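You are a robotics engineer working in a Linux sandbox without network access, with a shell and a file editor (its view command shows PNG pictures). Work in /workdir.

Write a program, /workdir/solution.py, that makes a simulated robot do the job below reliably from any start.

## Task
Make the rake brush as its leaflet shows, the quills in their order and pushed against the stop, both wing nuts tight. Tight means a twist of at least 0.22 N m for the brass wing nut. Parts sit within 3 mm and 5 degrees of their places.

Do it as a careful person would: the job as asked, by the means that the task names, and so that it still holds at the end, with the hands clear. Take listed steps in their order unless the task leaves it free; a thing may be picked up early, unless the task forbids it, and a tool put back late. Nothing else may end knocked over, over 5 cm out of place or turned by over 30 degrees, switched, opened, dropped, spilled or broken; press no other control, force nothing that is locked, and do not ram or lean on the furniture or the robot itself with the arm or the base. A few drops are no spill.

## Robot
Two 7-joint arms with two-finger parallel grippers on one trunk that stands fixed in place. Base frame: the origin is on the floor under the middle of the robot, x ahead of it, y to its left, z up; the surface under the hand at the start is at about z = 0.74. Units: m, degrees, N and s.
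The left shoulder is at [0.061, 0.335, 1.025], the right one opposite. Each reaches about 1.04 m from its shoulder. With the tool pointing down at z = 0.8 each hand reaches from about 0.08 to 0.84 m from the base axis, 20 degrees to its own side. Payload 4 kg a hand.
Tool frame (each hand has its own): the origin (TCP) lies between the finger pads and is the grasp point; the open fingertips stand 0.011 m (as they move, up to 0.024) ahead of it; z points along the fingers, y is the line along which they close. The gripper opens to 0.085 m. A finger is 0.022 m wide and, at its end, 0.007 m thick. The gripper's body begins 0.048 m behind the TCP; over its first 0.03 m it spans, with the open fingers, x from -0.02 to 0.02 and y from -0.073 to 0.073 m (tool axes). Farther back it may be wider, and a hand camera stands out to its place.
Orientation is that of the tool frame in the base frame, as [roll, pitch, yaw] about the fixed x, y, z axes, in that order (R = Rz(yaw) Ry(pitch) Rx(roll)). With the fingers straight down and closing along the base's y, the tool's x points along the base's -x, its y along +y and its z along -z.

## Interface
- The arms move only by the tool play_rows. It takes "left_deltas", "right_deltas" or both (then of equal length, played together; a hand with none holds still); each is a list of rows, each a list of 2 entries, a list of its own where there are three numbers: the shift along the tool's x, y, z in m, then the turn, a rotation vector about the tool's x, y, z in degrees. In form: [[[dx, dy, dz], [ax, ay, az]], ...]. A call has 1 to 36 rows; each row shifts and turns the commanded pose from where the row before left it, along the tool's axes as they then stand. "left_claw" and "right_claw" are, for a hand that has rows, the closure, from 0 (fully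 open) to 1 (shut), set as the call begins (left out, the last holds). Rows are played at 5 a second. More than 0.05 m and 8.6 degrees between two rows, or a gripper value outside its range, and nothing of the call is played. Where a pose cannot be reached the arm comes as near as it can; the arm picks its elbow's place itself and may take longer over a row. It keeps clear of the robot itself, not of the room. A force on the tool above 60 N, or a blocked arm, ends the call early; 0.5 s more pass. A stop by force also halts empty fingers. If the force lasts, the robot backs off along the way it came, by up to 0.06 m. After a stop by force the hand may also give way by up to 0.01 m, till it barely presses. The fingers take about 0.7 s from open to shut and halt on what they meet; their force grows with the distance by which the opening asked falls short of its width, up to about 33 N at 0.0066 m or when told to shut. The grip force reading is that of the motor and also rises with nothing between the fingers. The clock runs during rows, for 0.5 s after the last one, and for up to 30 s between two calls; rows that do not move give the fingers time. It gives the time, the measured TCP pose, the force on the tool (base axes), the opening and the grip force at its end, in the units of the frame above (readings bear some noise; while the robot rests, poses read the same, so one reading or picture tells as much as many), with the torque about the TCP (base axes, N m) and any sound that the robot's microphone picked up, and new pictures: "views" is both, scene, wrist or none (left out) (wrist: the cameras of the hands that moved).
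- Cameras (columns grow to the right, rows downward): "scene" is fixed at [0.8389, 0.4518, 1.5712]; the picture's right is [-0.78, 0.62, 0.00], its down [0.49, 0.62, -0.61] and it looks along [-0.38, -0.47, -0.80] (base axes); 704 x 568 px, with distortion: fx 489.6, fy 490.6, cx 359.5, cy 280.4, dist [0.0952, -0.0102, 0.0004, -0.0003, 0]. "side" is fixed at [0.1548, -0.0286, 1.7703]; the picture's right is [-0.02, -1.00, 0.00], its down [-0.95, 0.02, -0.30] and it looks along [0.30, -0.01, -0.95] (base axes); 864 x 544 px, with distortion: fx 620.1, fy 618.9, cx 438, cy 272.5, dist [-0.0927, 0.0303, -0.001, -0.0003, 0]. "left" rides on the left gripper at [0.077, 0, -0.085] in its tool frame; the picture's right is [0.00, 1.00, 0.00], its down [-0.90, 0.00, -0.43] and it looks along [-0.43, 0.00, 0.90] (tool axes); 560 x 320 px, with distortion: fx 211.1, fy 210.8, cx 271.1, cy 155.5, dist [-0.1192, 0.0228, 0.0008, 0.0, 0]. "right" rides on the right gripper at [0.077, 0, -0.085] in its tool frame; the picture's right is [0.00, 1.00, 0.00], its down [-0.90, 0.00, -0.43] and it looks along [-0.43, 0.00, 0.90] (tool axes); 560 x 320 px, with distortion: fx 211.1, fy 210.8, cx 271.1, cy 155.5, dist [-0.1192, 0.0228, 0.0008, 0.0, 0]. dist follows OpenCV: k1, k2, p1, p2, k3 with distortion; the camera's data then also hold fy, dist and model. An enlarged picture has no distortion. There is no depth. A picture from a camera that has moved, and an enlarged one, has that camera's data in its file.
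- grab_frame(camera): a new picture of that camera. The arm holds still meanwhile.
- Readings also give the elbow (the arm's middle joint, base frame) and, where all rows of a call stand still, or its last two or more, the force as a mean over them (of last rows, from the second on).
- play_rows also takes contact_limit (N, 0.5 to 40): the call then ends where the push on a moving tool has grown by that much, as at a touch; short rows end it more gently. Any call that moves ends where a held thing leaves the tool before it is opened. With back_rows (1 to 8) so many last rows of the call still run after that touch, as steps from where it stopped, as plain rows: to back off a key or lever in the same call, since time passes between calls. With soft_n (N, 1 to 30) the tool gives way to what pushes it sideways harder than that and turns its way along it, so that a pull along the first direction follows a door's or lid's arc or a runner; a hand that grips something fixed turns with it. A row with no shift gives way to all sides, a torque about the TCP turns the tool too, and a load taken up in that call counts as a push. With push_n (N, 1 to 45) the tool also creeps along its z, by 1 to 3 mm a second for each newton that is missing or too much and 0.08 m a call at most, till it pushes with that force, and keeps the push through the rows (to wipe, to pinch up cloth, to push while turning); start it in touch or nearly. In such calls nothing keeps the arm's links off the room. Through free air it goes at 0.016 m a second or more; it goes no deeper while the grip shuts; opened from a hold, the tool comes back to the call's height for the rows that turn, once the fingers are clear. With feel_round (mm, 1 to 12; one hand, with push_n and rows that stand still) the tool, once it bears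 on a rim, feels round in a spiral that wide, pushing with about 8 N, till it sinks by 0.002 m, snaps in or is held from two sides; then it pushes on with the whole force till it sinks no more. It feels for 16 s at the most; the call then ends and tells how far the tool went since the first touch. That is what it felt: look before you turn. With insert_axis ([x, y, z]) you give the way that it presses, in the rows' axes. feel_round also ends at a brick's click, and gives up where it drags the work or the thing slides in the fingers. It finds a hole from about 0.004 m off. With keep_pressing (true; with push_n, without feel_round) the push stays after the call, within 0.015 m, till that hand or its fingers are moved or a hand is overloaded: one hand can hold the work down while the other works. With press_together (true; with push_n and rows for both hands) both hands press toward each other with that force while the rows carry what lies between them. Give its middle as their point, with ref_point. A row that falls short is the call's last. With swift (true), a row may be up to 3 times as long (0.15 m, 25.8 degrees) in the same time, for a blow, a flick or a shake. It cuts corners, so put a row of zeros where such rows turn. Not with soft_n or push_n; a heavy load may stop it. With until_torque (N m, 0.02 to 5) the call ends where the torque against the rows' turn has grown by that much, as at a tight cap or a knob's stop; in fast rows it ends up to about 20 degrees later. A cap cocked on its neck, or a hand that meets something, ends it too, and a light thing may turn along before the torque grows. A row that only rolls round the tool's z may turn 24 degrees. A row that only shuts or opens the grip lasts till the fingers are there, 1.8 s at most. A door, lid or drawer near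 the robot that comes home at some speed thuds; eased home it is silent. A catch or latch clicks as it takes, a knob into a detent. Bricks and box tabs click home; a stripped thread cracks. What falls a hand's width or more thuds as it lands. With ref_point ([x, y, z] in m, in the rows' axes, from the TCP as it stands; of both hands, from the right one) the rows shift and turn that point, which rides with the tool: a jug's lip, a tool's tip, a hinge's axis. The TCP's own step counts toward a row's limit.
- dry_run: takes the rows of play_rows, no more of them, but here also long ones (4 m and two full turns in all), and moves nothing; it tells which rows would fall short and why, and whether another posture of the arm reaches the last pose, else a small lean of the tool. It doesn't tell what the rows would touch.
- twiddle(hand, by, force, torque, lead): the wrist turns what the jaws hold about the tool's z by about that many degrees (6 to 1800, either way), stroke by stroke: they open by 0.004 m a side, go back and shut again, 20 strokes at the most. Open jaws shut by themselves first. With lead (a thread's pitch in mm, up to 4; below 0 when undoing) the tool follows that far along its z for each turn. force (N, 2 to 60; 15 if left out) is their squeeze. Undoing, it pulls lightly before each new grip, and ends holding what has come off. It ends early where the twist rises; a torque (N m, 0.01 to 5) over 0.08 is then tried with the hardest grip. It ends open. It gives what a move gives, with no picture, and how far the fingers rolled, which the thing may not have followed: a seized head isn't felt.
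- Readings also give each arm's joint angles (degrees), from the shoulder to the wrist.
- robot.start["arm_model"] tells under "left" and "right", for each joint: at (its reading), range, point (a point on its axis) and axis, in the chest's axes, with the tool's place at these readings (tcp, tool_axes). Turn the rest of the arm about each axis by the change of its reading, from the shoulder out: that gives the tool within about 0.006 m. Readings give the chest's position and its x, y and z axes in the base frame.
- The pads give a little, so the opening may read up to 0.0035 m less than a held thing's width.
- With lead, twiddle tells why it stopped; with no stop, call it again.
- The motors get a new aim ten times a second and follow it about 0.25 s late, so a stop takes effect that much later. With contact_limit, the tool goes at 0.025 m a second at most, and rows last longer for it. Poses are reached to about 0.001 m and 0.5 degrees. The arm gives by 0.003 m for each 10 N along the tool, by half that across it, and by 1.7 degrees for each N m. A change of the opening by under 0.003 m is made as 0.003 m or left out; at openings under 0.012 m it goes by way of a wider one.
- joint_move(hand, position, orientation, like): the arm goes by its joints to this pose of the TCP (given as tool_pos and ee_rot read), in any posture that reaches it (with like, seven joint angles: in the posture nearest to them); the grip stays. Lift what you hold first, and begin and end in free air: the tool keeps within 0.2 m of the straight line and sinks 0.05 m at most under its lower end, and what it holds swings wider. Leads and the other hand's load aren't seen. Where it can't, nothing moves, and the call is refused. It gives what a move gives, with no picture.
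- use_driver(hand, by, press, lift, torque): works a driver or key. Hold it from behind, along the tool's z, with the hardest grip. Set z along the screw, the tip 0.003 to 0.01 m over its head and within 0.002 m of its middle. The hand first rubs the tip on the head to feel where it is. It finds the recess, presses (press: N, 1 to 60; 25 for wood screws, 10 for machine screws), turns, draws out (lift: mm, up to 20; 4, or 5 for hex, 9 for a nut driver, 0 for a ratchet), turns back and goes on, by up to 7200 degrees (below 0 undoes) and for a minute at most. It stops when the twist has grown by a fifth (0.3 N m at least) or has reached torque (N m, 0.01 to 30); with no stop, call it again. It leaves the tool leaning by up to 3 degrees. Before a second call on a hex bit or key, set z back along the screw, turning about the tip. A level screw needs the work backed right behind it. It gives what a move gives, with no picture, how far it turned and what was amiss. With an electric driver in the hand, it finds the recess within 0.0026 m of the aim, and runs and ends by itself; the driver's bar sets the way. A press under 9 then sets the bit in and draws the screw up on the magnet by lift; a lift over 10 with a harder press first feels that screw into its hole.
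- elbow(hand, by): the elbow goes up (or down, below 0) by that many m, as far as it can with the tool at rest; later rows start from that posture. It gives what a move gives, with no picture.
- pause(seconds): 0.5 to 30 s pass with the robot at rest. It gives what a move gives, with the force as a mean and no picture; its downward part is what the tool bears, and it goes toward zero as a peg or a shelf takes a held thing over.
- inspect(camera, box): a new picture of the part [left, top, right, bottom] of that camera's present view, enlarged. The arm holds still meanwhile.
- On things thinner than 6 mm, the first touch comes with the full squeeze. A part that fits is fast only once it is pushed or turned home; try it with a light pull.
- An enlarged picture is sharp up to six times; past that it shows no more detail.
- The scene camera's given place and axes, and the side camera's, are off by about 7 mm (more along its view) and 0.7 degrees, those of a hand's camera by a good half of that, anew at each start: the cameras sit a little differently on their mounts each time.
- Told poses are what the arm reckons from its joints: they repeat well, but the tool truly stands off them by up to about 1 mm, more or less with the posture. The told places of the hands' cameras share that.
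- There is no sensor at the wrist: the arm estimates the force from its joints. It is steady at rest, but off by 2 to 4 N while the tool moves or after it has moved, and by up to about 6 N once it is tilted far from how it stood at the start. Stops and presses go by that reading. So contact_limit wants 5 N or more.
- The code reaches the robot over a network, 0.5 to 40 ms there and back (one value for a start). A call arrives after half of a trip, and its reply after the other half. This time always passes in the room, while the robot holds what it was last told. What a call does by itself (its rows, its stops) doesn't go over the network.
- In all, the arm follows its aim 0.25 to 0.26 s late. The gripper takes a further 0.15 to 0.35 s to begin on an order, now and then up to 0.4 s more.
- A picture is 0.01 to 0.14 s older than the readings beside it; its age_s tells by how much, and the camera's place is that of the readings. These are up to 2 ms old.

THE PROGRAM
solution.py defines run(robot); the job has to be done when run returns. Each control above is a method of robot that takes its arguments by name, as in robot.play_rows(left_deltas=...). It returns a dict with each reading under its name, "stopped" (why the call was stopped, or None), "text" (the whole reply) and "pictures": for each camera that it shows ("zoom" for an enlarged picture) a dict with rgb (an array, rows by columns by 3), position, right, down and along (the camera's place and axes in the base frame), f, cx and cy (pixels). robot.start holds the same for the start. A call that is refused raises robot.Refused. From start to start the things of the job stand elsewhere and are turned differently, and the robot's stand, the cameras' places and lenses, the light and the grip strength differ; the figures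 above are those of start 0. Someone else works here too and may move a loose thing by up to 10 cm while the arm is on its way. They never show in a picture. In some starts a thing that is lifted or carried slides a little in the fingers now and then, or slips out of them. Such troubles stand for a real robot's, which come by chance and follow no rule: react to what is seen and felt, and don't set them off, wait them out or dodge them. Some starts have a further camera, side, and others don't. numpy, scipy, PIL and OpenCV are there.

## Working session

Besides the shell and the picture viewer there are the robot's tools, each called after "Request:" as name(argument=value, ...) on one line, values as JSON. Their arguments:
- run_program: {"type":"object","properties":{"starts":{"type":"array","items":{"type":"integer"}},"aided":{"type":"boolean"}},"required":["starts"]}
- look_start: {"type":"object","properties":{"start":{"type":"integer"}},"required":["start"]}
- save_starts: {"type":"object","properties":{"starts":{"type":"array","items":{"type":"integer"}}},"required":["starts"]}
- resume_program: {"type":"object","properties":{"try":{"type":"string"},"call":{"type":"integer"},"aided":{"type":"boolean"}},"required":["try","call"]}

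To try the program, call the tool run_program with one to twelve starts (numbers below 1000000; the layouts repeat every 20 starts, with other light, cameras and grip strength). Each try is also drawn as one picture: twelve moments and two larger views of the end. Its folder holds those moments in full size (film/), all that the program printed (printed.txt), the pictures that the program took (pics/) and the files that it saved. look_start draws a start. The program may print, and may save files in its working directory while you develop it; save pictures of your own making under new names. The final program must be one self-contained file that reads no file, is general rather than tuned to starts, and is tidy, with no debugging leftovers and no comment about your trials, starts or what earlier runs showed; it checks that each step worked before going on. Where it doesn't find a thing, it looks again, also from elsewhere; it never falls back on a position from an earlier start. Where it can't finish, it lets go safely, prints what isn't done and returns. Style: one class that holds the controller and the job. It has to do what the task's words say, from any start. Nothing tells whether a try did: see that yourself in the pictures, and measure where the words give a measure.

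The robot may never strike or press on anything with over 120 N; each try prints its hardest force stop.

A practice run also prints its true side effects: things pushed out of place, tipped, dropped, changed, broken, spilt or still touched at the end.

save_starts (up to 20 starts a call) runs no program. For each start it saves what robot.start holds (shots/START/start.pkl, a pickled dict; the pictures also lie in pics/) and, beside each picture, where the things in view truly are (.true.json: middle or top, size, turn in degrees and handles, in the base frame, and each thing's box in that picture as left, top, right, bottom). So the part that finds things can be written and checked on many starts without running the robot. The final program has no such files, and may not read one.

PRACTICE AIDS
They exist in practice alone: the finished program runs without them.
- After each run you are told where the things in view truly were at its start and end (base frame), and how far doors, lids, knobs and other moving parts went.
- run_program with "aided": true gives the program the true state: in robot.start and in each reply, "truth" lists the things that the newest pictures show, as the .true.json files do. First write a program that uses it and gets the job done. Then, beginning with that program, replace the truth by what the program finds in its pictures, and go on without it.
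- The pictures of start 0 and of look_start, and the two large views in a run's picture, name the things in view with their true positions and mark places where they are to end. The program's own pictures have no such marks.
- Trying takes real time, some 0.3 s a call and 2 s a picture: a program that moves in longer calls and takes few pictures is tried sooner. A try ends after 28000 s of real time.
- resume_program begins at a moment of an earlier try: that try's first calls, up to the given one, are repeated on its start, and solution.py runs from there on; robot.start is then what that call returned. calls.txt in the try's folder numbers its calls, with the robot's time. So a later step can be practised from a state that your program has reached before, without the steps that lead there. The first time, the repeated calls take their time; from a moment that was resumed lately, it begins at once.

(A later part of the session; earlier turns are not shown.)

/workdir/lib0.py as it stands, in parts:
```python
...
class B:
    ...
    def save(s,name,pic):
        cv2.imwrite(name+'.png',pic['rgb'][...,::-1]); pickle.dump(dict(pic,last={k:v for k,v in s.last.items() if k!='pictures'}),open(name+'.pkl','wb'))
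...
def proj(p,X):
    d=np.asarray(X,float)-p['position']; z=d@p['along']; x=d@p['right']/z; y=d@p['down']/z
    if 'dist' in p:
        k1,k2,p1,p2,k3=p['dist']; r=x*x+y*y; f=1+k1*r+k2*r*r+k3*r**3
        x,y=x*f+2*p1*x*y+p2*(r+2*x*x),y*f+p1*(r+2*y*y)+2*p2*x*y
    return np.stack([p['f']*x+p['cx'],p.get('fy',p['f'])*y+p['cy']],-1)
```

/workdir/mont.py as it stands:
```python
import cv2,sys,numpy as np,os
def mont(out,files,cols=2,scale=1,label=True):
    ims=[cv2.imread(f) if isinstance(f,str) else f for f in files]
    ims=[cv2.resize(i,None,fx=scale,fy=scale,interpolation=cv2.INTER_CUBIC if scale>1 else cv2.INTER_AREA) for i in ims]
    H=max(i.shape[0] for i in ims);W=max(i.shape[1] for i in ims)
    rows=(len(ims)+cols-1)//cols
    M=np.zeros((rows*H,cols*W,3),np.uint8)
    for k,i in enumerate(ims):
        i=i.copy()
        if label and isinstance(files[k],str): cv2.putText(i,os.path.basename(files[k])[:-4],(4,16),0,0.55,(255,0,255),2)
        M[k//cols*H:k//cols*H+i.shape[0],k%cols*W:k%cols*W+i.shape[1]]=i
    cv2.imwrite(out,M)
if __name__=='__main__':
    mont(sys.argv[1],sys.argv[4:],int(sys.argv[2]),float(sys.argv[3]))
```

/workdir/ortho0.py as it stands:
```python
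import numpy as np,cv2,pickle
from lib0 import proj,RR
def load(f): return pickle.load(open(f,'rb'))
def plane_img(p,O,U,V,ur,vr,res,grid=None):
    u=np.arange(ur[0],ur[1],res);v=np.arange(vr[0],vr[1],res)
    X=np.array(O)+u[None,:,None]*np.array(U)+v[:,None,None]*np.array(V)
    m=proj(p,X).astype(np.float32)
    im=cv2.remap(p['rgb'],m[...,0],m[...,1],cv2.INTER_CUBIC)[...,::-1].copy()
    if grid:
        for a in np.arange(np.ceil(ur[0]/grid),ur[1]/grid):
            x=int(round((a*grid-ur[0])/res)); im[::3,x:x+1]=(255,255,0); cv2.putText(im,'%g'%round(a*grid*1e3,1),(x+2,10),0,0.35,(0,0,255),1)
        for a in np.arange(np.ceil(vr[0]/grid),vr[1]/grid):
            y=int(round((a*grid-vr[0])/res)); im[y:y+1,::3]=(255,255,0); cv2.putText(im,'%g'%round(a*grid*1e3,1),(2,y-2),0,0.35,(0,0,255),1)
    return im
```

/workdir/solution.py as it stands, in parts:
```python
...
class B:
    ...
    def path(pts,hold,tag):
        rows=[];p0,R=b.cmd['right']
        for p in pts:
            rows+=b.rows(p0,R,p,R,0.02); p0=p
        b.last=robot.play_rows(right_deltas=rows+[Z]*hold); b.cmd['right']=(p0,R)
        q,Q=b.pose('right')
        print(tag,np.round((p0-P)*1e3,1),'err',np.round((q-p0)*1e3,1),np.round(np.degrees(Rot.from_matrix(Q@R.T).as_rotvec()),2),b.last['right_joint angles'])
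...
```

View /workdir/v/a.png

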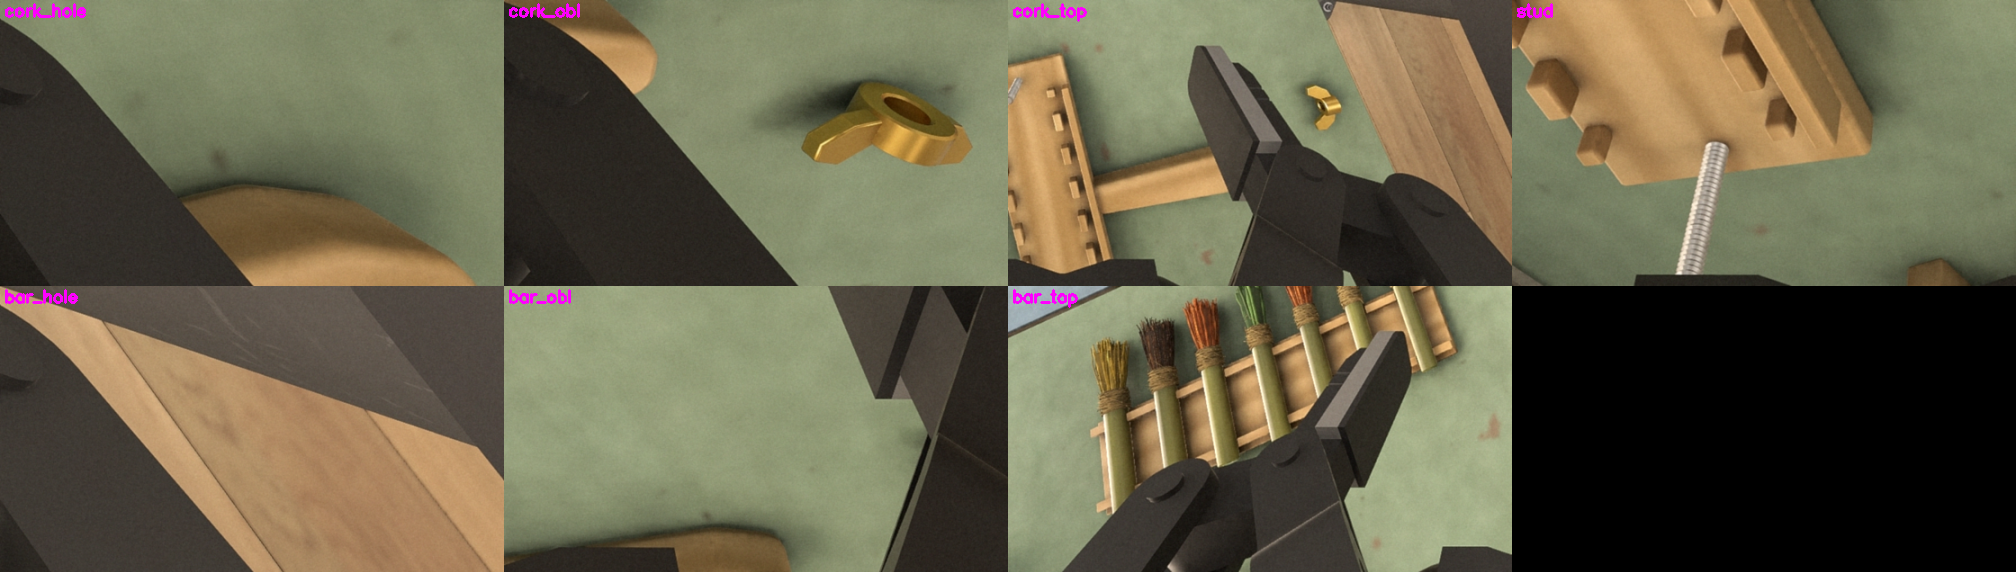

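```bash
cd /workdir
cat > fit0.py <<'E'
from ortho0 import *
from scipy.optimize import least_squares
from scipy.spatial.transform import Rotation as Rot
from scipy.ndimage import map_coordinates
import itertools
def box(x0,x1,y0,y1,z0,z1): return np.array(list(itertools.product((x0,x1),(y0,y1),(z0,z1))),float)
def corr(p,c):
    R=np.stack([p['right'],p['down'],p['along']],1); q=dict(p)
    q['position']=p['position']+R@c[:3]; R=R@Rot.from_rotvec(c[3:6]).as_matrix()
    q['right'],q['down'],q['along']=R.T
    return q
def place(P,x): return P@Rot.from_euler('z',x[2]).as_matrix().T+[x[0],x[1],0.74]
def measure(p,S,V,x,reach,keep=None):
    uv=proj(p,place(V,x)); idx=cv2.convexHull(uv.astype(np.float32),returnPoints=False).ravel()
    out=[]
    for a,b in zip(idx,np.roll(idx,-1)):
        L=np.linalg.norm(uv[b]-uv[a]); n=int(L/5)
        if n<4: continue
        t=(uv[b]-uv[a])/L; nr=np.array([t[1],-t[0]]); 
        if nr@(uv[a]-uv.mean(0))<0: nr=-nr
        for s in (np.arange(1,n-1)+.5)/n:
            P=V[a]+s*(V[b]-V[a]); u=proj(p,place(P,x))
            if keep and not keep(P): continue
            k=np.arange(-reach-3,reach+3.1,.5); q=u+k[:,None]*nr
            if q.min()<1 or q[:,0].max()>S.shape[1]-2 or q[:,1].max()>S.shape[0]-2: continue
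            pr=map_coordinates(S,[q[:,1],q[:,0]],order=1); lum=map_coordinates(p['lum'],[q[:,1],q[:,0]],order=1)
            g=np.convolve(pr,[-1,-1,-1,-1,0,1,1,1,1],'same')/4; g[:6]=0;g[-6:]=0
            i=g.argmax()
            if g[i]<0.4 or lum[max(0,i-6):i+7].min()<55: continue
            d=k[i]+.25*(g[i-1]-g[i+1])/(g[i-1]-2*g[i]+g[i+1]-1e-9)
            out.append((a,b,s,*nr,*(u+d*nr)))
    return np.array(out)
if __name__=='__main__':
    fs=['runs/005_start0/pad_right%d.pkl'%i for i in range(8)]+['runs/003_start0/pad_%s.pkl'%n for n in('top','obl','obl2')]
    ps=[load(f) for f in fs]
    for p in ps:
        g=p['rgb'].astype(np.float32)+4; r=np.log(g[...,0]/g[...,1]); p['S']=np.clip((r-0.0)/0.3,0,1); p['lum']=g.max(2)
    z=np.r_[0.496+0.0625*.985,-0.022-0.0625*.174,np.radians(-100),np.zeros(6),.112,.035,.012]
    def V(z): return box(-z[9],z[9],-z[10],z[10],0,z[11])
    for reach in(14,8,4,3):
        ms=[measure(corr(p,z[3:9]),p['S'],V(z),z,reach,lambda P:not(P[1]<0 and abs(P[0])<.1) and not(P[1]>0 and abs(P[0])<.095 and p['along'][2]>-.97)) for p in ps]
        def res(z,split=False):
            o=[];v=V(z)
            for p,m in zip(ps,ms):
                if not len(m): continue
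                P=v[m[:,0].astype(int)]*(1-m[:,2:3])+v[m[:,1].astype(int)]*m[:,2:3]
                o.append(((proj(corr(p,z[3:9]),place(P,z))-m[:,5:7])*m[:,3:5]).sum(1))
            return o if split else np.concatenate(o+[[(z[9]-.112)*1e5]])
        z=least_squares(res,z,loss='soft_l1',f_scale=.5,x_scale=1e-3).x
        print(reach,np.round(z[:2],4),np.degrees(z[2]).round(2),(z[3:6]*1e3).round(2),np.degrees(z[6:9]).round(2),(z[9:]*1e3).round(2))
    print([(len(r),round(float(np.sqrt(np.mean(r**2))),2)) for r in res(z,True)])
    np.save('z0.npy',z)
    from mont import mont
    o=[]
    for i,h in((7,.018),(7,.012)):
        Q=Rot.from_euler('z',z[2]).as_matrix()
        o.append(plane_img(corr(ps[i],z[3:9]),[z[0],z[1],.74+h],-Q[:,0],Q[:,1],(-.125,.125),(-.05,.045),0.00015,0.01))
    mont('v/a.png',o[:1],1)
E
python3 fit0.py
```

```text
14 [ 0.5589 -0.0325] -100.47 [-2.92 -0.89  2.1 ] [-0.23 -0.1  -0.18] [112.    35.33   9.5 ]
8 [ 0.5589 -0.0325] -100.48 [-3.02 -1.01  2.12] [-0.25 -0.08 -0.19] [112.    35.31   9.48]
4 [ 0.5589 -0.0325] -100.46 [-3.01 -1.01  2.11] [-0.25 -0.09 -0.21] [112.    35.31   9.49]
3 [ 0.5589 -0.0325] -100.46 [-3.   -0.98  2.02] [-0.24 -0.09 -0.21] [112.    35.31   9.58]
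[(95, 0.39), (61, 0.36), (107, 0.42), (55, 0.85), (20, 0.37), (40, 0.86), (96, 0.52), (91, 0.45), (115, 0.68), (50, 0.98), (13, 1.55)]
```

View /workdir/v/a.png

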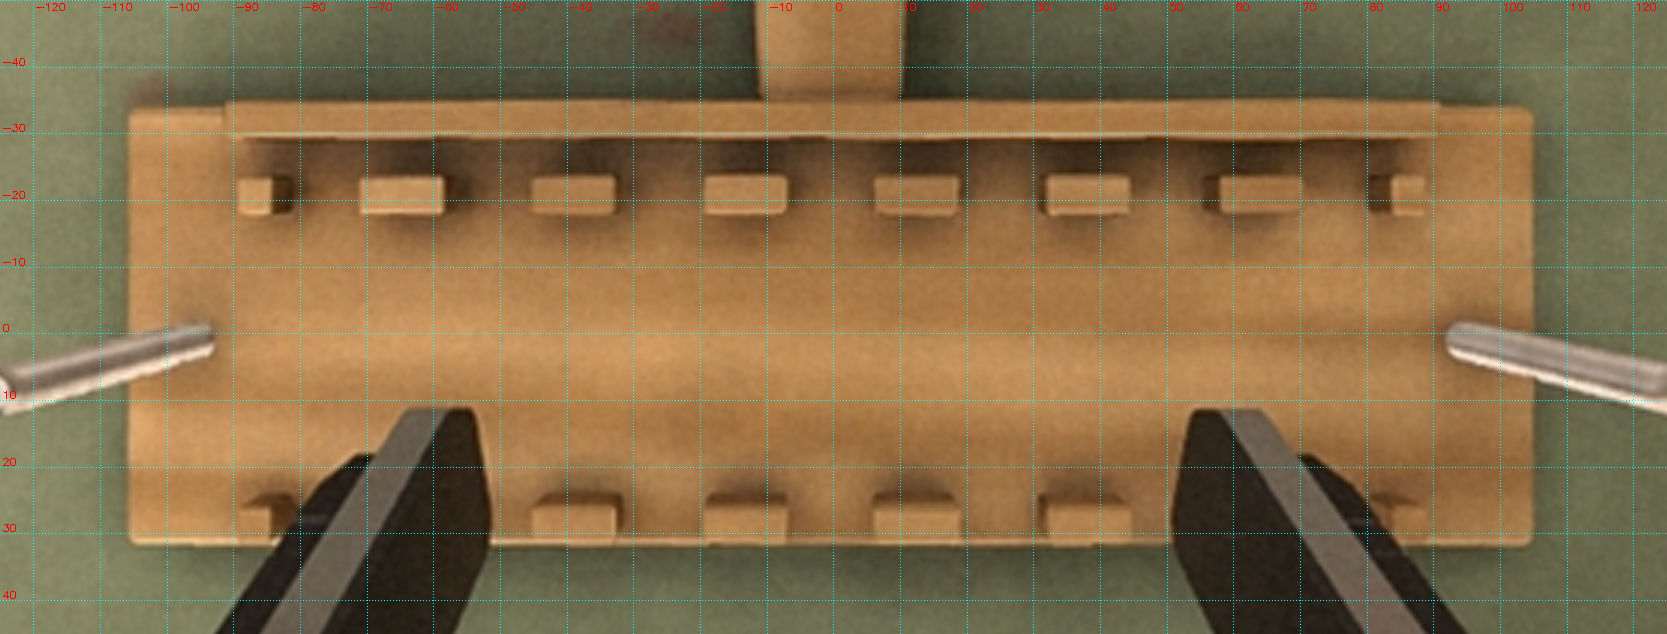

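```bash
cd /workdir; python3 -c "
from mont import *
import cv2
o=[]
for s in range(20):
    im=cv2.imread(f'shots/{s}/pics/000_{\"left\" if s%2 else \"right\"}.png')[:230]; cv2.putText(im,str(s),(5,20),0,.7,(255,0,255),2); o.append(im)
mont('v/a.png',o,4,0.9)
"; for s in 0 1 2 3 4 5 6 7 8 9; do cat shots/$s/pics/000_right.json | cut -c 130-300; echo; done
```

```text
, -0.9014], "f": 211.1, "cx": 271.1, "cy": 155.5, "fy": 210.8, "dist": [-0.1192, 0.0228, 0.0008, 0.0, 0], "model": "radial", "age_s": 0.082}

2, -0.9021], "f": 211.1, "cx": 271.1, "cy": 155.5, "fy": 210.8, "dist": [-0.1192, 0.0228, 0.0008, 0.0, 0], "model": "radial", "age_s": 0.043}

 -0.9031], "f": 211.1, "cx": 271.1, "cy": 155.5, "fy": 210.8, "dist": [-0.1192, 0.0228, 0.0008, 0.0, 0], "model": "radial", "age_s": 0.022}

02, -0.9026], "f": 211.1, "cx": 271.1, "cy": 155.5, "fy": 210.8, "dist": [-0.1192, 0.0228, 0.0008, 0.0, 0], "model": "radial", "age_s": 0.032}

0015, -0.9019], "f": 211.1, "cx": 271.1, "cy": 155.5, "fy": 210.8, "dist": [-0.1192, 0.0228, 0.0008, 0.0, 0], "model": "radial", "age_s": 0.026}

18, -0.9029], "f": 211.1, "cx": 271.1, "cy": 155.5, "fy": 210.8, "dist": [-0.1192, 0.0228, 0.0008, 0.0, 0], "model": "radial", "age_s": 0.057}

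0005, -0.9027], "f": 211.1, "cx": 271.1, "cy": 155.5, "fy": 210.8, "dist": [-0.1192, 0.0228, 0.0008, 0.0, 0], "model": "radial", "age_s": 0.097}

021, -0.9018], "f": 211.1, "cx": 271.1, "cy": 155.5, "fy": 210.8, "dist": [-0.1192, 0.0228, 0.0008, 0.0, 0], "model": "radial", "age_s": 0.047}

15, -0.902], "f": 211.1, "cx": 271.1, "cy": 155.5, "fy": 210.8, "dist": [-0.1192, 0.0228, 0.0008, 0.0, 0], "model": "radial", "age_s": 0.133}

09, -0.9032], "f": 211.1, "cx": 271.1, "cy": 155.5, "fy": 210.8, "dist": [-0.1192, 0.0228, 0.0008, 0.0, 0], "model": "radial", "age_s": 0.047}
```

View /workdir/v/a.png

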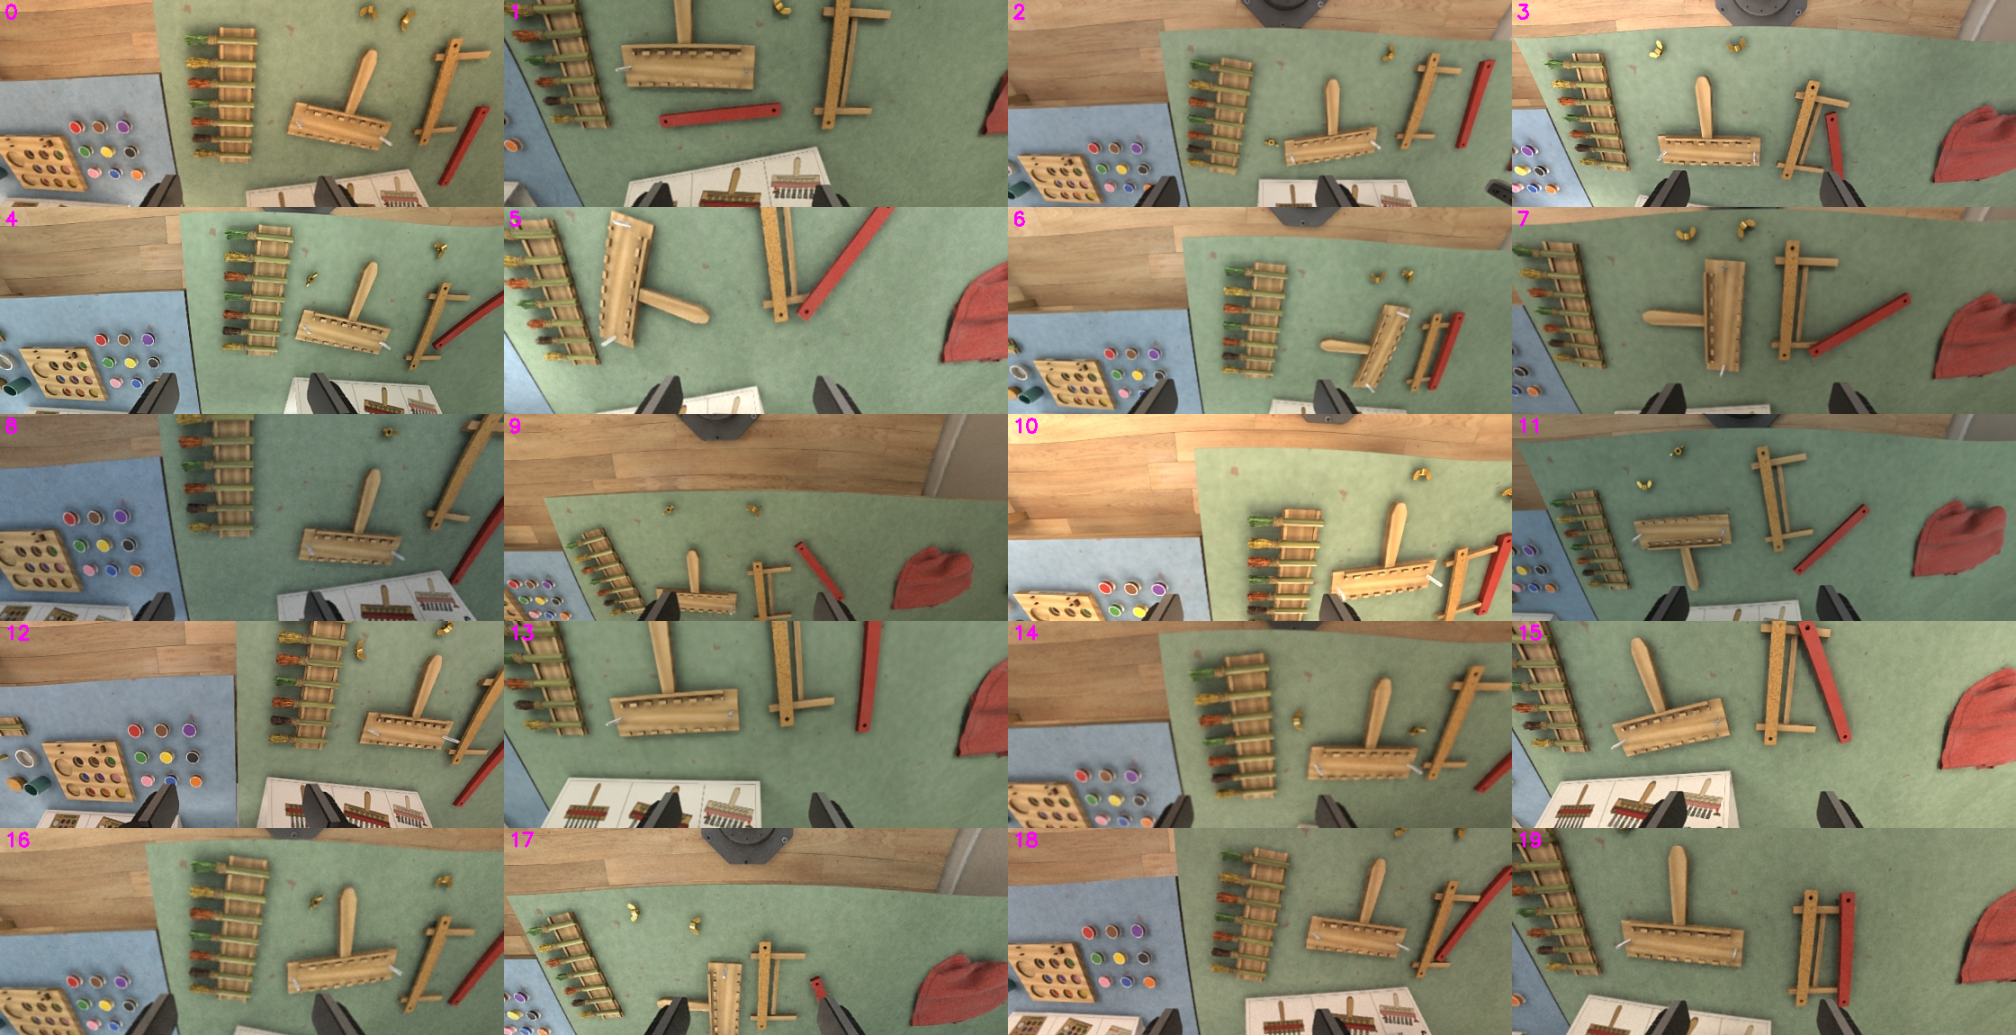

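```bash
mkdir -p /workdir/dev; cd /workdir/dev; cat > core.py <<'E'
import itertools
from types import SimpleNamespace

import cv2
import numpy as np
from scipy.optimize import least_squares
from scipy.spatial.transform import Rotation

MM = 0.001
TABLE = 0.74
UP = np.array([0.0, 0.0, 1.0])
SIDE = {"left": 1, "right": -1}
JAW = 0.085
STILL = [[0, 0, 0], [0, 0, 0]]


def wrap(angle, period=360.0):
    return (angle + period / 2) % period - period / 2


def frame(origin=(0, 0, 0), yaw=0.0, pitch=0.0):
    pose = np.eye(4)
    pose[:3, :3] = Rotation.from_euler("ZY", [yaw, pitch], degrees=True).as_matrix()
    pose[:3, 3] = origin
    return pose


def nudge(step):
    pose = np.eye(4)
    pose[:3, :3] = Rotation.from_rotvec(step[3:6], degrees=True).as_matrix()
    pose[:3, 3] = step[:3]
    return pose


def gap(start, end):
    change = np.linalg.inv(start) @ end
    return np.r_[change[:3, 3], Rotation.from_matrix(change[:3, :3]).as_rotvec(degrees=True)]


def carry(pose, points):
    return np.asarray(points, float) @ pose[:3, :3].T + pose[:3, 3]


def yaw_of(pose):
    return np.degrees(np.arctan2(-pose[0, 1], pose[1, 1]))


def hand_pose(tcp, yaw, lean=0.0):
    return frame(tcp, yaw, lean) @ np.diag([-1.0, 1.0, -1.0, 1.0])


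def lean_of(tool):
    return np.degrees(np.arcsin(tool[2, 0]))


def raised(pose, height):
    return frame(height * UP) @ pose


def tip_reach(opening):
    return MM * np.interp(opening / MM, [17, 26, 34, 43, 51, 68, 85], [24.2, 23.8, 23.2, 22.0, 20.8, 16.9, 11.3])


def project(view, points):
    local = (np.asarray(points) - view.pose[:3, 3]) @ view.pose[:3, :3]
    return view.f * local[..., :2] / np.maximum(local[..., 2:], 1e-3) + view.centre


def camera_pose(picture):
    pose = np.eye(4)
    axes = np.stack([picture["right"], picture["down"], picture["along"]], 1)
    pose[:3, :3] = Rotation.from_matrix(axes).as_matrix()
    pose[:3, 3] = picture["position"]
    return pose


class Core:
    def __init__(self, robot):
        self.robot = robot
        self.readings = robot.start
        self.z_error = {hand: 0.0 for hand in SIDE}
        self.aim = {hand: self.tool(hand) for hand in SIDE}
        self.lens = {hand: robot.start["pictures"][hand] for hand in SIDE}
        self.mount = {hand: np.linalg.inv(self.tool(hand)) @ camera_pose(self.lens[hand]) for hand in SIDE}
        self.mount_error = {hand: np.eye(4) for hand in SIDE}

    def tool(self, hand):
        pose = np.eye(4)
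        pose[:3, :3] = Rotation.from_euler("xyz", self.readings[hand + "_ee_rot"], degrees=True).as_matrix()
        pose[:3, 3] = self.readings[hand + "_tool_pos"] - self.z_error[hand] * UP
        return pose

    def opening(self, hand):
        return self.readings[hand + "_opening"]

    def wrist_angle(self, hand, tcp, turn):
        shoulder = np.array([0.061, 0.335 * SIDE[hand]])
        bearings = [np.degrees(np.arctan2(*(p[:2] - shoulder)[::-1])) for p in (self.tool(hand)[:3, 3], tcp)]
        return self.readings[hand + "_joint angles"][6] - SIDE[hand] * (turn - bearings[1] + bearings[0])

    def turn_to(self, hand, goal):
        short = wrap(yaw_of(goal) - yaw_of(self.aim[hand]))
        def cost(turn):
            return abs(turn) + 10 * max(0, abs(self.wrist_angle(hand, goal[:3, 3], turn)) - 150)
        return min((short, short - 360, short + 360), key=cost)

    def rows(self, hand, goals, step):
        rows, last, yaw = [], self.aim[hand], yaw_of(self.aim[hand])
        for goal in goals:
            start = np.r_[last[:3, 3], yaw, lean_of(last)]
            yaw = yaw_of(self.aim[hand]) + self.turn_to(hand, goal) if abs(wrap(yaw_of(goal) - yaw)) > 20 else yaw + wrap(yaw_of(goal) - yaw)
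            way = np.r_[goal[:3, 3], yaw, lean_of(goal)] - start
            count = int(np.ceil(max(np.linalg.norm(way[:3]) / step, np.linalg.norm(way[3:]) / 8, 1e-6)))
            for i in range(1, count + 1):
                at = start + way * i / count
                pose = hand_pose(at[:3], *at[3:])
                row = gap(last, pose)
                rows.append([row[:3].tolist(), row[3:].tolist()])
                last = pose
        return rows

    def play(self, hand, rows, opening=None, **options):
        if opening is not None:
            options[hand + "_claw"] = float(np.clip(1 - opening / JAW, 0, 1))
        for first in range(0, len(rows), 36):
            self.readings = self.robot.play_rows(**{hand + "_deltas": rows[first:first + 36]}, **options)
            for shift, turn in rows[first:first + 36]:
                self.aim[hand] = self.aim[hand] @ nudge(np.r_[shift, turn])
            miss = gap(self.aim[hand], self.tool(hand))
            astray = np.linalg.norm(miss[:3]) > 1.5 * MM or np.linalg.norm(miss[3:]) > 0.5
            stopped = self.readings["stopped"]
            self.aim[hand] = self.aim[hand] @ nudge(miss * (1.0 if stopped or astray else 0.3))
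            if stopped:
                return stopped
        return None

    def move(self, hand, *goals, step=0.04, **options):
        return self.play(hand, self.rows(hand, goals, step) + [STILL], **options)

    def look(self, hand, point=None, width=None):
        lens = self.lens[hand]
        height, breadth = lens["rgb"].shape[:2]
        tool = self.tool(hand)
        camera = tool @ self.mount[hand] @ self.mount_error[hand]
        local = carry(np.linalg.inv(camera), point)
        middle = cv2.projectPoints(local[None], np.zeros(3), np.zeros(3), np.array([[lens["f"], 0, lens["cx"]], [0, lens["f"], lens["cy"]], [0, 0, 1]]), np.array(lens["dist"]))[0].ravel()
        size = np.array([breadth, height])
        half = size / 2 * np.clip(lens["f"] * width / local[2] / breadth, 1 / 6, 1)
        middle = np.clip(middle, half, size - half)
        box = [int(round(edge)) for edge in (*(middle - half), *(middle + half))]
        picture = self.robot.inspect(camera=hand, box=box)["pictures"]["zoom"]
        told = raised(camera_pose(picture), -self.z_error[hand])
        return SimpleNamespace(hand=hand, rgb=picture["rgb"], told=told, pose=told @ self.mount_error[hand], f=picture["f"],
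                               centre=np.array([picture["cx"], picture["cy"]]), tool=tool, opening=self.opening(hand))

    def over(self, hand, point, height, yaw, lean=10.0):
        "tool pose that puts the camera straight above point"
        pose = hand_pose((0, 0, 0), yaw, lean)
        return hand_pose(np.asarray(point) + height * UP - (pose @ self.mount[hand])[:3, 3], yaw, lean)
E
cat > collect.py <<'E'

import pickle
def run(robot):
    c=Core(robot); T={}
    for t in robot.start['truth']: T.setdefault(t['name'],[]).append(t)
    def save(name,v):
        pickle.dump(v,open(name+'.pkl','wb'))
    def go(h,*g,**k):
        s=c.move(h,*g,**k); m=gap(g[-1],c.tool(h))
        if s or np.abs(m[:3]).max()>0.0015 or np.abs(m[3:]).max()>0.5: print('MISS',h,s,np.round(m[:3]*1e3,1),np.round(m[3:],1),c.readings[h+'_joint angles'])
    def side(h,name,t,d,yaw,lean,w):
        P=hand_pose((0,0,0),yaw,lean); al=(P@c.mount[h])[:3,2]
        go(h,hand_pose(np.array(t)-al*d-(P@c.mount[h])[:3,3],yaw,lean)); save(name,c.look(h,t,w))
    park={h:hand_pose((0.30,0.48*SIDE[h],1.0),0) for h in SIDE}
    go('left',park['left'])
    t=T['rake brush paddle'][0]; P=frame([*t['centre'][:2],TABLE],-100.46)@frame((0,0.0625,0)); py=yaw_of(P)+90
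    for h in('right','left'):
        mid=carry(P,(0,0,0.01))
        for i,(dy,H) in enumerate([(0,.2),(90,.26),(180,.2),(45,.3),(0,.15)]):
            go(h,c.over(h,mid,H,py+dy*SIDE[h])); save('cal_%s%d'%(h,i),c.look(h,mid,H*1.65))
        if h=='right':
            for n,q in(('A',(-0.075,0,0.015)),('B',(0,0,0.015)),('C',(0.075,0,0.015))):
                q=carry(P,q); go(h,c.over(h,q,0.19,py)); save('padtop'+n,c.look(h,q,0.15))
            q=carry(P,(0.1,0,0.048)); go(h,c.over(h,q,0.14,py)); save('studtop',c.look(h,q,0.05))
            side(h,'padside',carry(P,(0.09,-0.01,0.025)),0.2,py,-35,0.12)
            side(h,'padend',carry(P,(0.1,0,0.025)),0.19,py-90,-35,0.12)
            q=carry(P,(0,-0.1,0.015)); go(h,c.over(h,q,0.2,py-90)); save('handle',c.look(h,q,0.18))
            q=np.array([0.434,-0.28,0.752]); go(h,c.over(h,q,0.16,0)); save('quill',c.look(h,q,0.15))
            side(h,'quillside',q+[-0.03,0,0],0.2,0,-35,0.15)
            go('right',park['right'])
    h='left'
    for n,k in(('cork','cork strip'),('bar','red clamp bar')):
        t=T[k][0]; Q=frame([*t['centre'][:2],t['foot_top_z'][1]],wrap(t['yaw'],180)); y=yaw_of(Q)+90
        go(h,c.over(h,Q[:3,3],0.2,y)); save(n+'top',c.look(h,Q[:3,3],0.3))
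        q=carry(Q,(-0.1,0,0)); go(h,c.over(h,q,0.15,y)); save(n+'hole',c.look(h,q,0.05))
        side(h,n+'side',q,0.2,y-90,-30,0.08)
    q=np.array([0.345,0.052,0.747]); side(h,'nutbase',q,0.18,70,-35,0.05); side(h,'nuttop',q,0.18,250,-35,0.05)
E
cat core.py collect.py > ../solution.py
```

```text
(no output)
```

Request:
run_program(starts=[0], aided=true)

```text
start 0: the program ran to its end; ended at 86 s after 56 calls; force stops 0; side effects: none; picture: runs/006_start0/film.png
truly, at the start (base frame, m): rake brush paddle middle [0.496, -0.022, 0.764], turned -100.0 degrees; pine needle quill middle [0.471, -0.282, 0.752], turned -2.0 degrees; flax quill middle [0.622, -0.287, 0.752], turned -2.0 degrees; iris leaf quill middle [0.395, -0.28, 0.752], turned -2.0 degrees; coconut fibre quill middle [0.584, -0.286, 0.752], turned -2.0 degrees; iris leaf quill middle [0.508, -0.284, 0.752], turned -2.0 degrees; flax quill middle [0.434, -0.281, 0.752], turned 178.0 degrees; pine needle quill middle [0.548, -0.285, 0.752], turned 178.0 degrees; cork strip middle [0.481, 0.167, 0.755], turned 5.0 degrees; red clamp bar middle [0.612, 0.309, 0.746], turned -177.0 degrees; brass wing nut middle [0.345, 0.052, 0.747], turned 160.0 degrees; brass wing nut middle [0.34, -0.024, 0.747], turned 81.0 degrees; quill rest middle [0.51, -0.257, 0.745], turned -92.0 degrees; bar rest middle [0.479, 0.194, 0.746], turned -85.0 degrees; purple paint pan middle [0.557, -0.498, 0.748], turned -90.0 degrees; black paint pan middle [0.619, -0.498, 0.748], turned -90.0 degrees
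truly, at the end (base frame, m): rake brush paddle middle [0.496, -0.022, 0.764], turned -100.0 degrees; pine needle quill middle [0.471, -0.282, 0.752], turned -2.0 degrees; flax quill middle [0.622, -0.287, 0.752], turned -2.0 degrees; iris leaf quill middle [0.395, -0.28, 0.752], turned -2.0 degrees; coconut fibre quill middle [0.584, -0.286, 0.752], turned -2.0 degrees; iris leaf quill middle [0.508, -0.284, 0.752], turned -2.0 degrees; flax quill middle [0.434, -0.281, 0.752], turned 178.0 degrees; pine needle quill middle [0.548, -0.285, 0.752], turned 178.0 degrees; cork strip middle [0.481, 0.167, 0.755], turned 5.0 degrees; red clamp bar middle [0.612, 0.309, 0.746], turned -177.0 degrees; brass wing nut middle [0.345, 0.052, 0.747], turned 160.0 degrees; brass wing nut middle [0.34, -0.024, 0.747], turned 81.0 degrees; bar rest middle [0.479, 0.194, 0.746], turned -85.0 degrees; purple paint pan middle [0.557, -0.498, 0.748], turned -90.0 degrees; brown paint pan middle [0.557, -0.558, 0.748], turned -90.0 degrees; red paint pan middle [0.557, -0.618, 0.748], turned -90.0 degrees
MISS right None [-37.1   0.9  29.2] [ 0.3 13.8  0.2] [-15.6, 26.6, -37.6, 145.0, 109.4, 23.2, 56.9]
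```

```bash
cd /workdir/dev; cat > vis.py <<'E'


def block(xs, ys, zs):
    return MM * np.array(list(itertools.product(xs, ys, zs)), float)


def rod(axis, radius, ends, at=(0, 0)):
    angles = np.linspace(0, 2 * np.pi, 24, endpoint=False)
    ring = at + radius * np.c_[np.cos(angles), np.sin(angles)]
    return MM * np.vstack([np.insert(ring, axis, end, axis=1) for end in ends])


def finger_solids(opening):
    half, tip = opening / 2 / MM, tip_reach(opening) / MM
    solids = [block((-22, 22), (-45, 45), (-80, -46))]
    for side in (-1, 1):
        solids.append(block((-12, 12), (side * (half - 0.7), side * (half + 14)), (tip - 40, tip + 1)))
        solids.append(np.vstack([block((-16, 16), (side * (half - 1), side * (half + 27)), (tip - 55, tip - 37)),
                                 block((-21, 21), (side * 5, side * 72), (-70,))]))
    return solids


def cover(view, solids, grow=0):
    mask = np.zeros(view.rgb.shape[:2], np.uint8)
    for solid in solids:
        hull = cv2.convexHull(np.round(16 * project(view, solid).clip(-1e4, 1e4)).astype(np.int32))
        cv2.fillConvexPoly(mask, hull, 1, shift=4)
    return cv2.dilate(mask, np.ones((2 * grow + 1, 2 * grow + 1), np.uint8))


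def sample(image, pixels):
    pixels = pixels.astype(np.float32)
    return cv2.remap(image, pixels[..., 0], pixels[..., 1], cv2.INTER_LINEAR, borderMode=cv2.BORDER_CONSTANT, borderValue=0)


def outline(view, solids, pose, count):
    """Points on the part's silhouette (part frame) and the outward normals there (picture)."""
    points, normals, owners = [], [], []
    hulls = []
    for solid in solids:
        pixels = project(view, carry(pose, solid))
        order = cv2.convexHull(pixels.astype(np.float32), returnPoints=False).ravel()
        sides = np.roll(pixels[order], -1, 0) - pixels[order]
        lengths = np.maximum(np.linalg.norm(sides, axis=1), 1e-9)
        outward = sides[:, ::-1] * [1, -1] / lengths[:, None]
        hulls.append((pixels[order], outward))
        run = np.r_[0, np.cumsum(lengths)]
        at = np.arange(count / 2, run[-1], count)
        k = np.searchsorted(run, at) - 1
        share = ((at - run[k]) / lengths[k])[:, None]
        points.append(solid[order[k]] * (1 - share) + solid[np.roll(order, -1)[k]] * share)
        normals.append(outward[k])
        owners.append(np.full(len(k), len(owners)))
    points, normals, owners = np.vstack(points), np.vstack(normals), np.concatenate(owners)
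    pixels = project(view, carry(pose, points))
    keep = np.ones(len(points), bool)
    for i, (corners, outward) in enumerate(hulls):
        depth = ((pixels[:, None] + 2 * normals[:, None] - corners) * outward).sum(2).max(1)
        keep &= (owners == i) | (depth > 0.5)
    return points[keep], normals[keep], owners[keep]


def find_edges(view, part, pose, reach, hidden):
    """Where the picture shows the part's outline, within reach (m) of where pose puts it."""
    points, normals, owners = outline(view, part.solids + part.trim, pose, 4.0)
    points, normals = points[owners < len(part.solids)], normals[owners < len(part.solids)]
    pixels = project(view, carry(pose, points))
    scale = view.f / np.linalg.norm(pose[:3, 3] - view.pose[:3, 3])
    span = max(int(reach * scale), 2)
    offsets = np.arange(-span - 3, span + 4)
    lines = pixels[:, None] + offsets[:, None] * normals[:, None]
    clear = 1 - cover(view, [carry(view.tool, solid) for solid in finger_solids(view.opening)] + hidden, 1).astype(np.float32)
    if not len(points):
        return points, normals, pixels, 0
    clear = sample(clear, lines)
    shown = clear[:, span:span + 7].min(1) > 0.99
    profile = sample(part.score(view), lines)
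    drop = cv2.filter2D(profile, -1, np.array([[1, 2, 2, 0, -2, -2, -1]]) / 5)
    drop *= cv2.erode(clear, np.ones((1, 7), np.uint8)) > 0.99
    best = 3 + (drop * (1 - 0.3 * (offsets / span) ** 2))[:, 3:-3].argmax(1)
    before, peak, after = (drop[np.arange(len(drop)), best + i] for i in (-1, 0, 1))
    found = shown & (peak > 0.3) & (peak >= np.maximum(before, after))
    shift = offsets[best] + 0.5 * (after - before) / np.maximum(2 * peak - before - after, 1e-6)
    return points[found], normals[found], (pixels + shift[:, None] * normals)[found], int(shown.sum())


def edge_errors(view, pose, edges):
    points, normals, pixels, _ = edges
    return ((project(view, carry(pose, points)) - pixels) * normals).sum(1)


def fit(views, part, guess, spread, hidden=(), reaches=(6, 3, 1.5, 1)):
    """The pose near guess whose outline matches the pictures, and the share of the outline that does."""
    spread = np.array(spread) * [MM, MM, MM, 1, 1, 1]
    free = np.flatnonzero(spread)
    def posed(x):
        step = np.zeros(6)
        step[free] = x * spread[free]
        return guess @ nudge(step)
    x = np.zeros(len(free))
    for reach in reaches:
        edges = [find_edges(view, part, posed(x), reach * MM, list(hidden)) for view in views]
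        def errors(x):
            pose = posed(x)
            return np.concatenate([edge_errors(view, pose, found) for view, found in zip(views, edges)] + [x])
        x = least_squares(errors, x, loss="cauchy" if reach < 4 else "soft_l1", f_scale=max(0.7, reach / 2), max_nfev=25).x
    pose = posed(x)
    matched = sum((np.abs(edge_errors(view, pose, found)) < 1.5).sum() for view, found in zip(views, edges))
    return pose, matched / max(sum(found[3] for found in edges), 40)


def fit_mount(views, part, guess):
    """How a hand's camera truly sits on its mount, from views of one part on the table."""
    spread = np.array([5 * MM, 5 * MM, 5 * MM, 1, 1, 1, 10 * MM, 10 * MM, 5])
    def apply(x):
        x = x * spread
        for view in views:
            view.pose = view.told @ nudge(x)
        return guess @ frame((x[6], x[7], 0), x[8])
    x = np.zeros(9)
    for reach in (12, 8, 4, 2, 1.2, 1.2):
        pose = apply(x)
        edges = [find_edges(view, part, pose, reach * MM, []) for view in views]
        def errors(x):
            pose = apply(x)
            return np.concatenate([edge_errors(view, pose, found) for view, found in zip(views, edges)] + [x])
        x = least_squares(errors, x, loss="cauchy" if reach < 4 else "soft_l1", f_scale=max(0.7, reach / 2), max_nfev=25).x
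    pose = apply(x)
    shares = [(np.abs(edge_errors(view, pose, found)) < 1.5).sum() / max(found[3], 40) for view, found in zip(views, edges)]
    return nudge(x * spread), pose, shares


def ramp(values, low, high):
    return np.clip((values - low) / (high - low), 0, 1)
E
cat > tools.py <<'E'
import pickle,sys,glob,os,json
sys.path.insert(0,'/workdir')
from mont import mont
def load(f): return pickle.load(open(f,'rb'))
def bgr(v): return np.ascontiguousarray(v.rgb[...,::-1])
def draw(v,solids,pose,k=2,im=None,col=(255,0,255),each=False):
    im=cv2.resize(bgr(v),None,fx=k,fy=k,interpolation=cv2.INTER_CUBIC) if im is None else im
    for s in ([[s] for s in solids] if each else [solids]):
        pts,n,o=outline(v,s,pose,2.0)
        for u in (project(v,carry(pose,pts))+.5)*k:
            if 0<=u[0]<im.shape[1] and 0<=u[1]<im.shape[0]: im[int(u[1]),int(u[0])]=col
    return im
def plane(v,pose,ur,vr,res,grid=None,axes=(0,1)):
    u=np.arange(*ur,res);w=np.arange(*vr,res)
    X=pose[:3,3]+MM*(u[None,:,None]*pose[:3,axes[0]]+w[:,None,None]*pose[:3,axes[1]])
    m=project(v,X).astype(np.float32); im=cv2.remap(bgr(v),m[...,0],m[...,1],cv2.INTER_CUBIC)
    if grid:
        for a in np.arange(np.ceil(ur[0]/grid),ur[1]/grid):
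            x=int(round((a*grid-ur[0])/res)); im[::3,x:x+1]=(255,255,0); cv2.putText(im,'%g'%round(a*grid,1),(x+2,10),0,0.4,(255,0,0),1)
        for a in np.arange(np.ceil(vr[0]/grid),vr[1]/grid):
            y=int(round((a*grid-vr[0])/res)); im[y:y+1,::3]=(255,255,0); cv2.putText(im,'%g'%round(a*grid,1),(2,y-2),0,0.4,(255,0,0),1)
    return im
np.set_printoptions(suppress=True,linewidth=200,precision=4)
E
cat > m1.py <<'E'
for f in('core','vis','tools'): exec(open(f'/workdir/dev/{f}.py').read())
R='/workdir/runs/006_start0/'
def wood(v):
    g=v.rgb.astype(np.float32)+4; r=np.log(g[...,0]/g[...,1]); t=np.percentile(r,25)
    return ramp(r-t,0.08,0.34).astype(np.float32)
PAD=SimpleNamespace(solids=[block((-112,112),(-35,35),(0,9.7))],trim=[block((-91,91),(-35,-29),(10,18)),block((-14,14),(-160,-35),(0,16)),block((-89,89),(28,35),(10,16))],score=wood)
E={};PP={}
for h in SIDE:
    vs=[load(R+f'cal_{h}{i}.pkl') for i in range(5)]
    g=frame((0.496,-0.022,TABLE),-100)@frame((0,0.0625,0))
    e,p,sh=fit_mount(vs,PAD,g); E[h]=e;PP[h]=p
    d=gap(np.eye(4),e); print(h,d[:3]*1e3,d[3:],p[:3,3],yaw_of(p),np.round(sh,2))
    for v in vs:
        q,s=fit([v],PAD,p,(5,5,5,0,0,3)); d=gap(p,q); print('   ',np.round(d[:3]*1e3,2),d[5].round(2),round(s,2))
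def L(n):
    v=load(R+n+'.pkl'); v.pose=v.told@E[v.hand]; return v
if __name__=='__main__':
    P=PP['right']
    o=[plane(L('padtopA'),raised(P,.016),(-120,-30),(-45,45),.13,10),plane(L('padtopB'),raised(P,.016),(-45,45),(-45,45),.13,10),plane(L('handle'),raised(P,.016),(-35,35),(-170,-25),.21,10)]
    o+=[plane(L('padside'),P@frame((0.1,0,0)),(50,-50),(60,-10),-.15,None,(0,2)),cv2.resize(bgr(L('padend')),None,fx=1.2,fy=1.2),plane(L('studtop'),raised(P,.048),(88,112),(-12,12),.04,2)]
    mont('/workdir/v/a.png',o,3)
E
python3 m1.py
```

```text
left [ 0.475  -3.3697  1.8064] [ 0.1799 -0.0085  0.2678] [ 0.5567 -0.0332  0.74  ] -100.71711158158995 [0.84 0.58 0.89 0.53 0.84]
    [-0.07 -0.01  0.04] 0.02 0.86
    [0.07 0.15 0.11] -0.06 0.43
    [ 0.02 -0.11  0.14] 0.02 0.83
    [ 3.01 -0.7   8.15] 0.06 0.74
    [ 0.   -0.03 -0.07] -0.0 0.88
right [-3.646  -1.0638  1.731 ] [-0.2776 -0.0295 -0.1323] [ 0.5589 -0.0325  0.74  ] -100.64559612866508 [0.81 0.61 0.85 0.62 0.81]
    [ 0.05 -0.16 -0.13] 0.07 0.77
    [ 0.05 -0.1   0.14] -0.07 0.61
    [-0.02 -0.   -0.01] 0.04 0.85
    [ 2.67 -0.46  7.32] -0.16 0.53
    [-0.02  0.    0.05] -0.03 0.82
```

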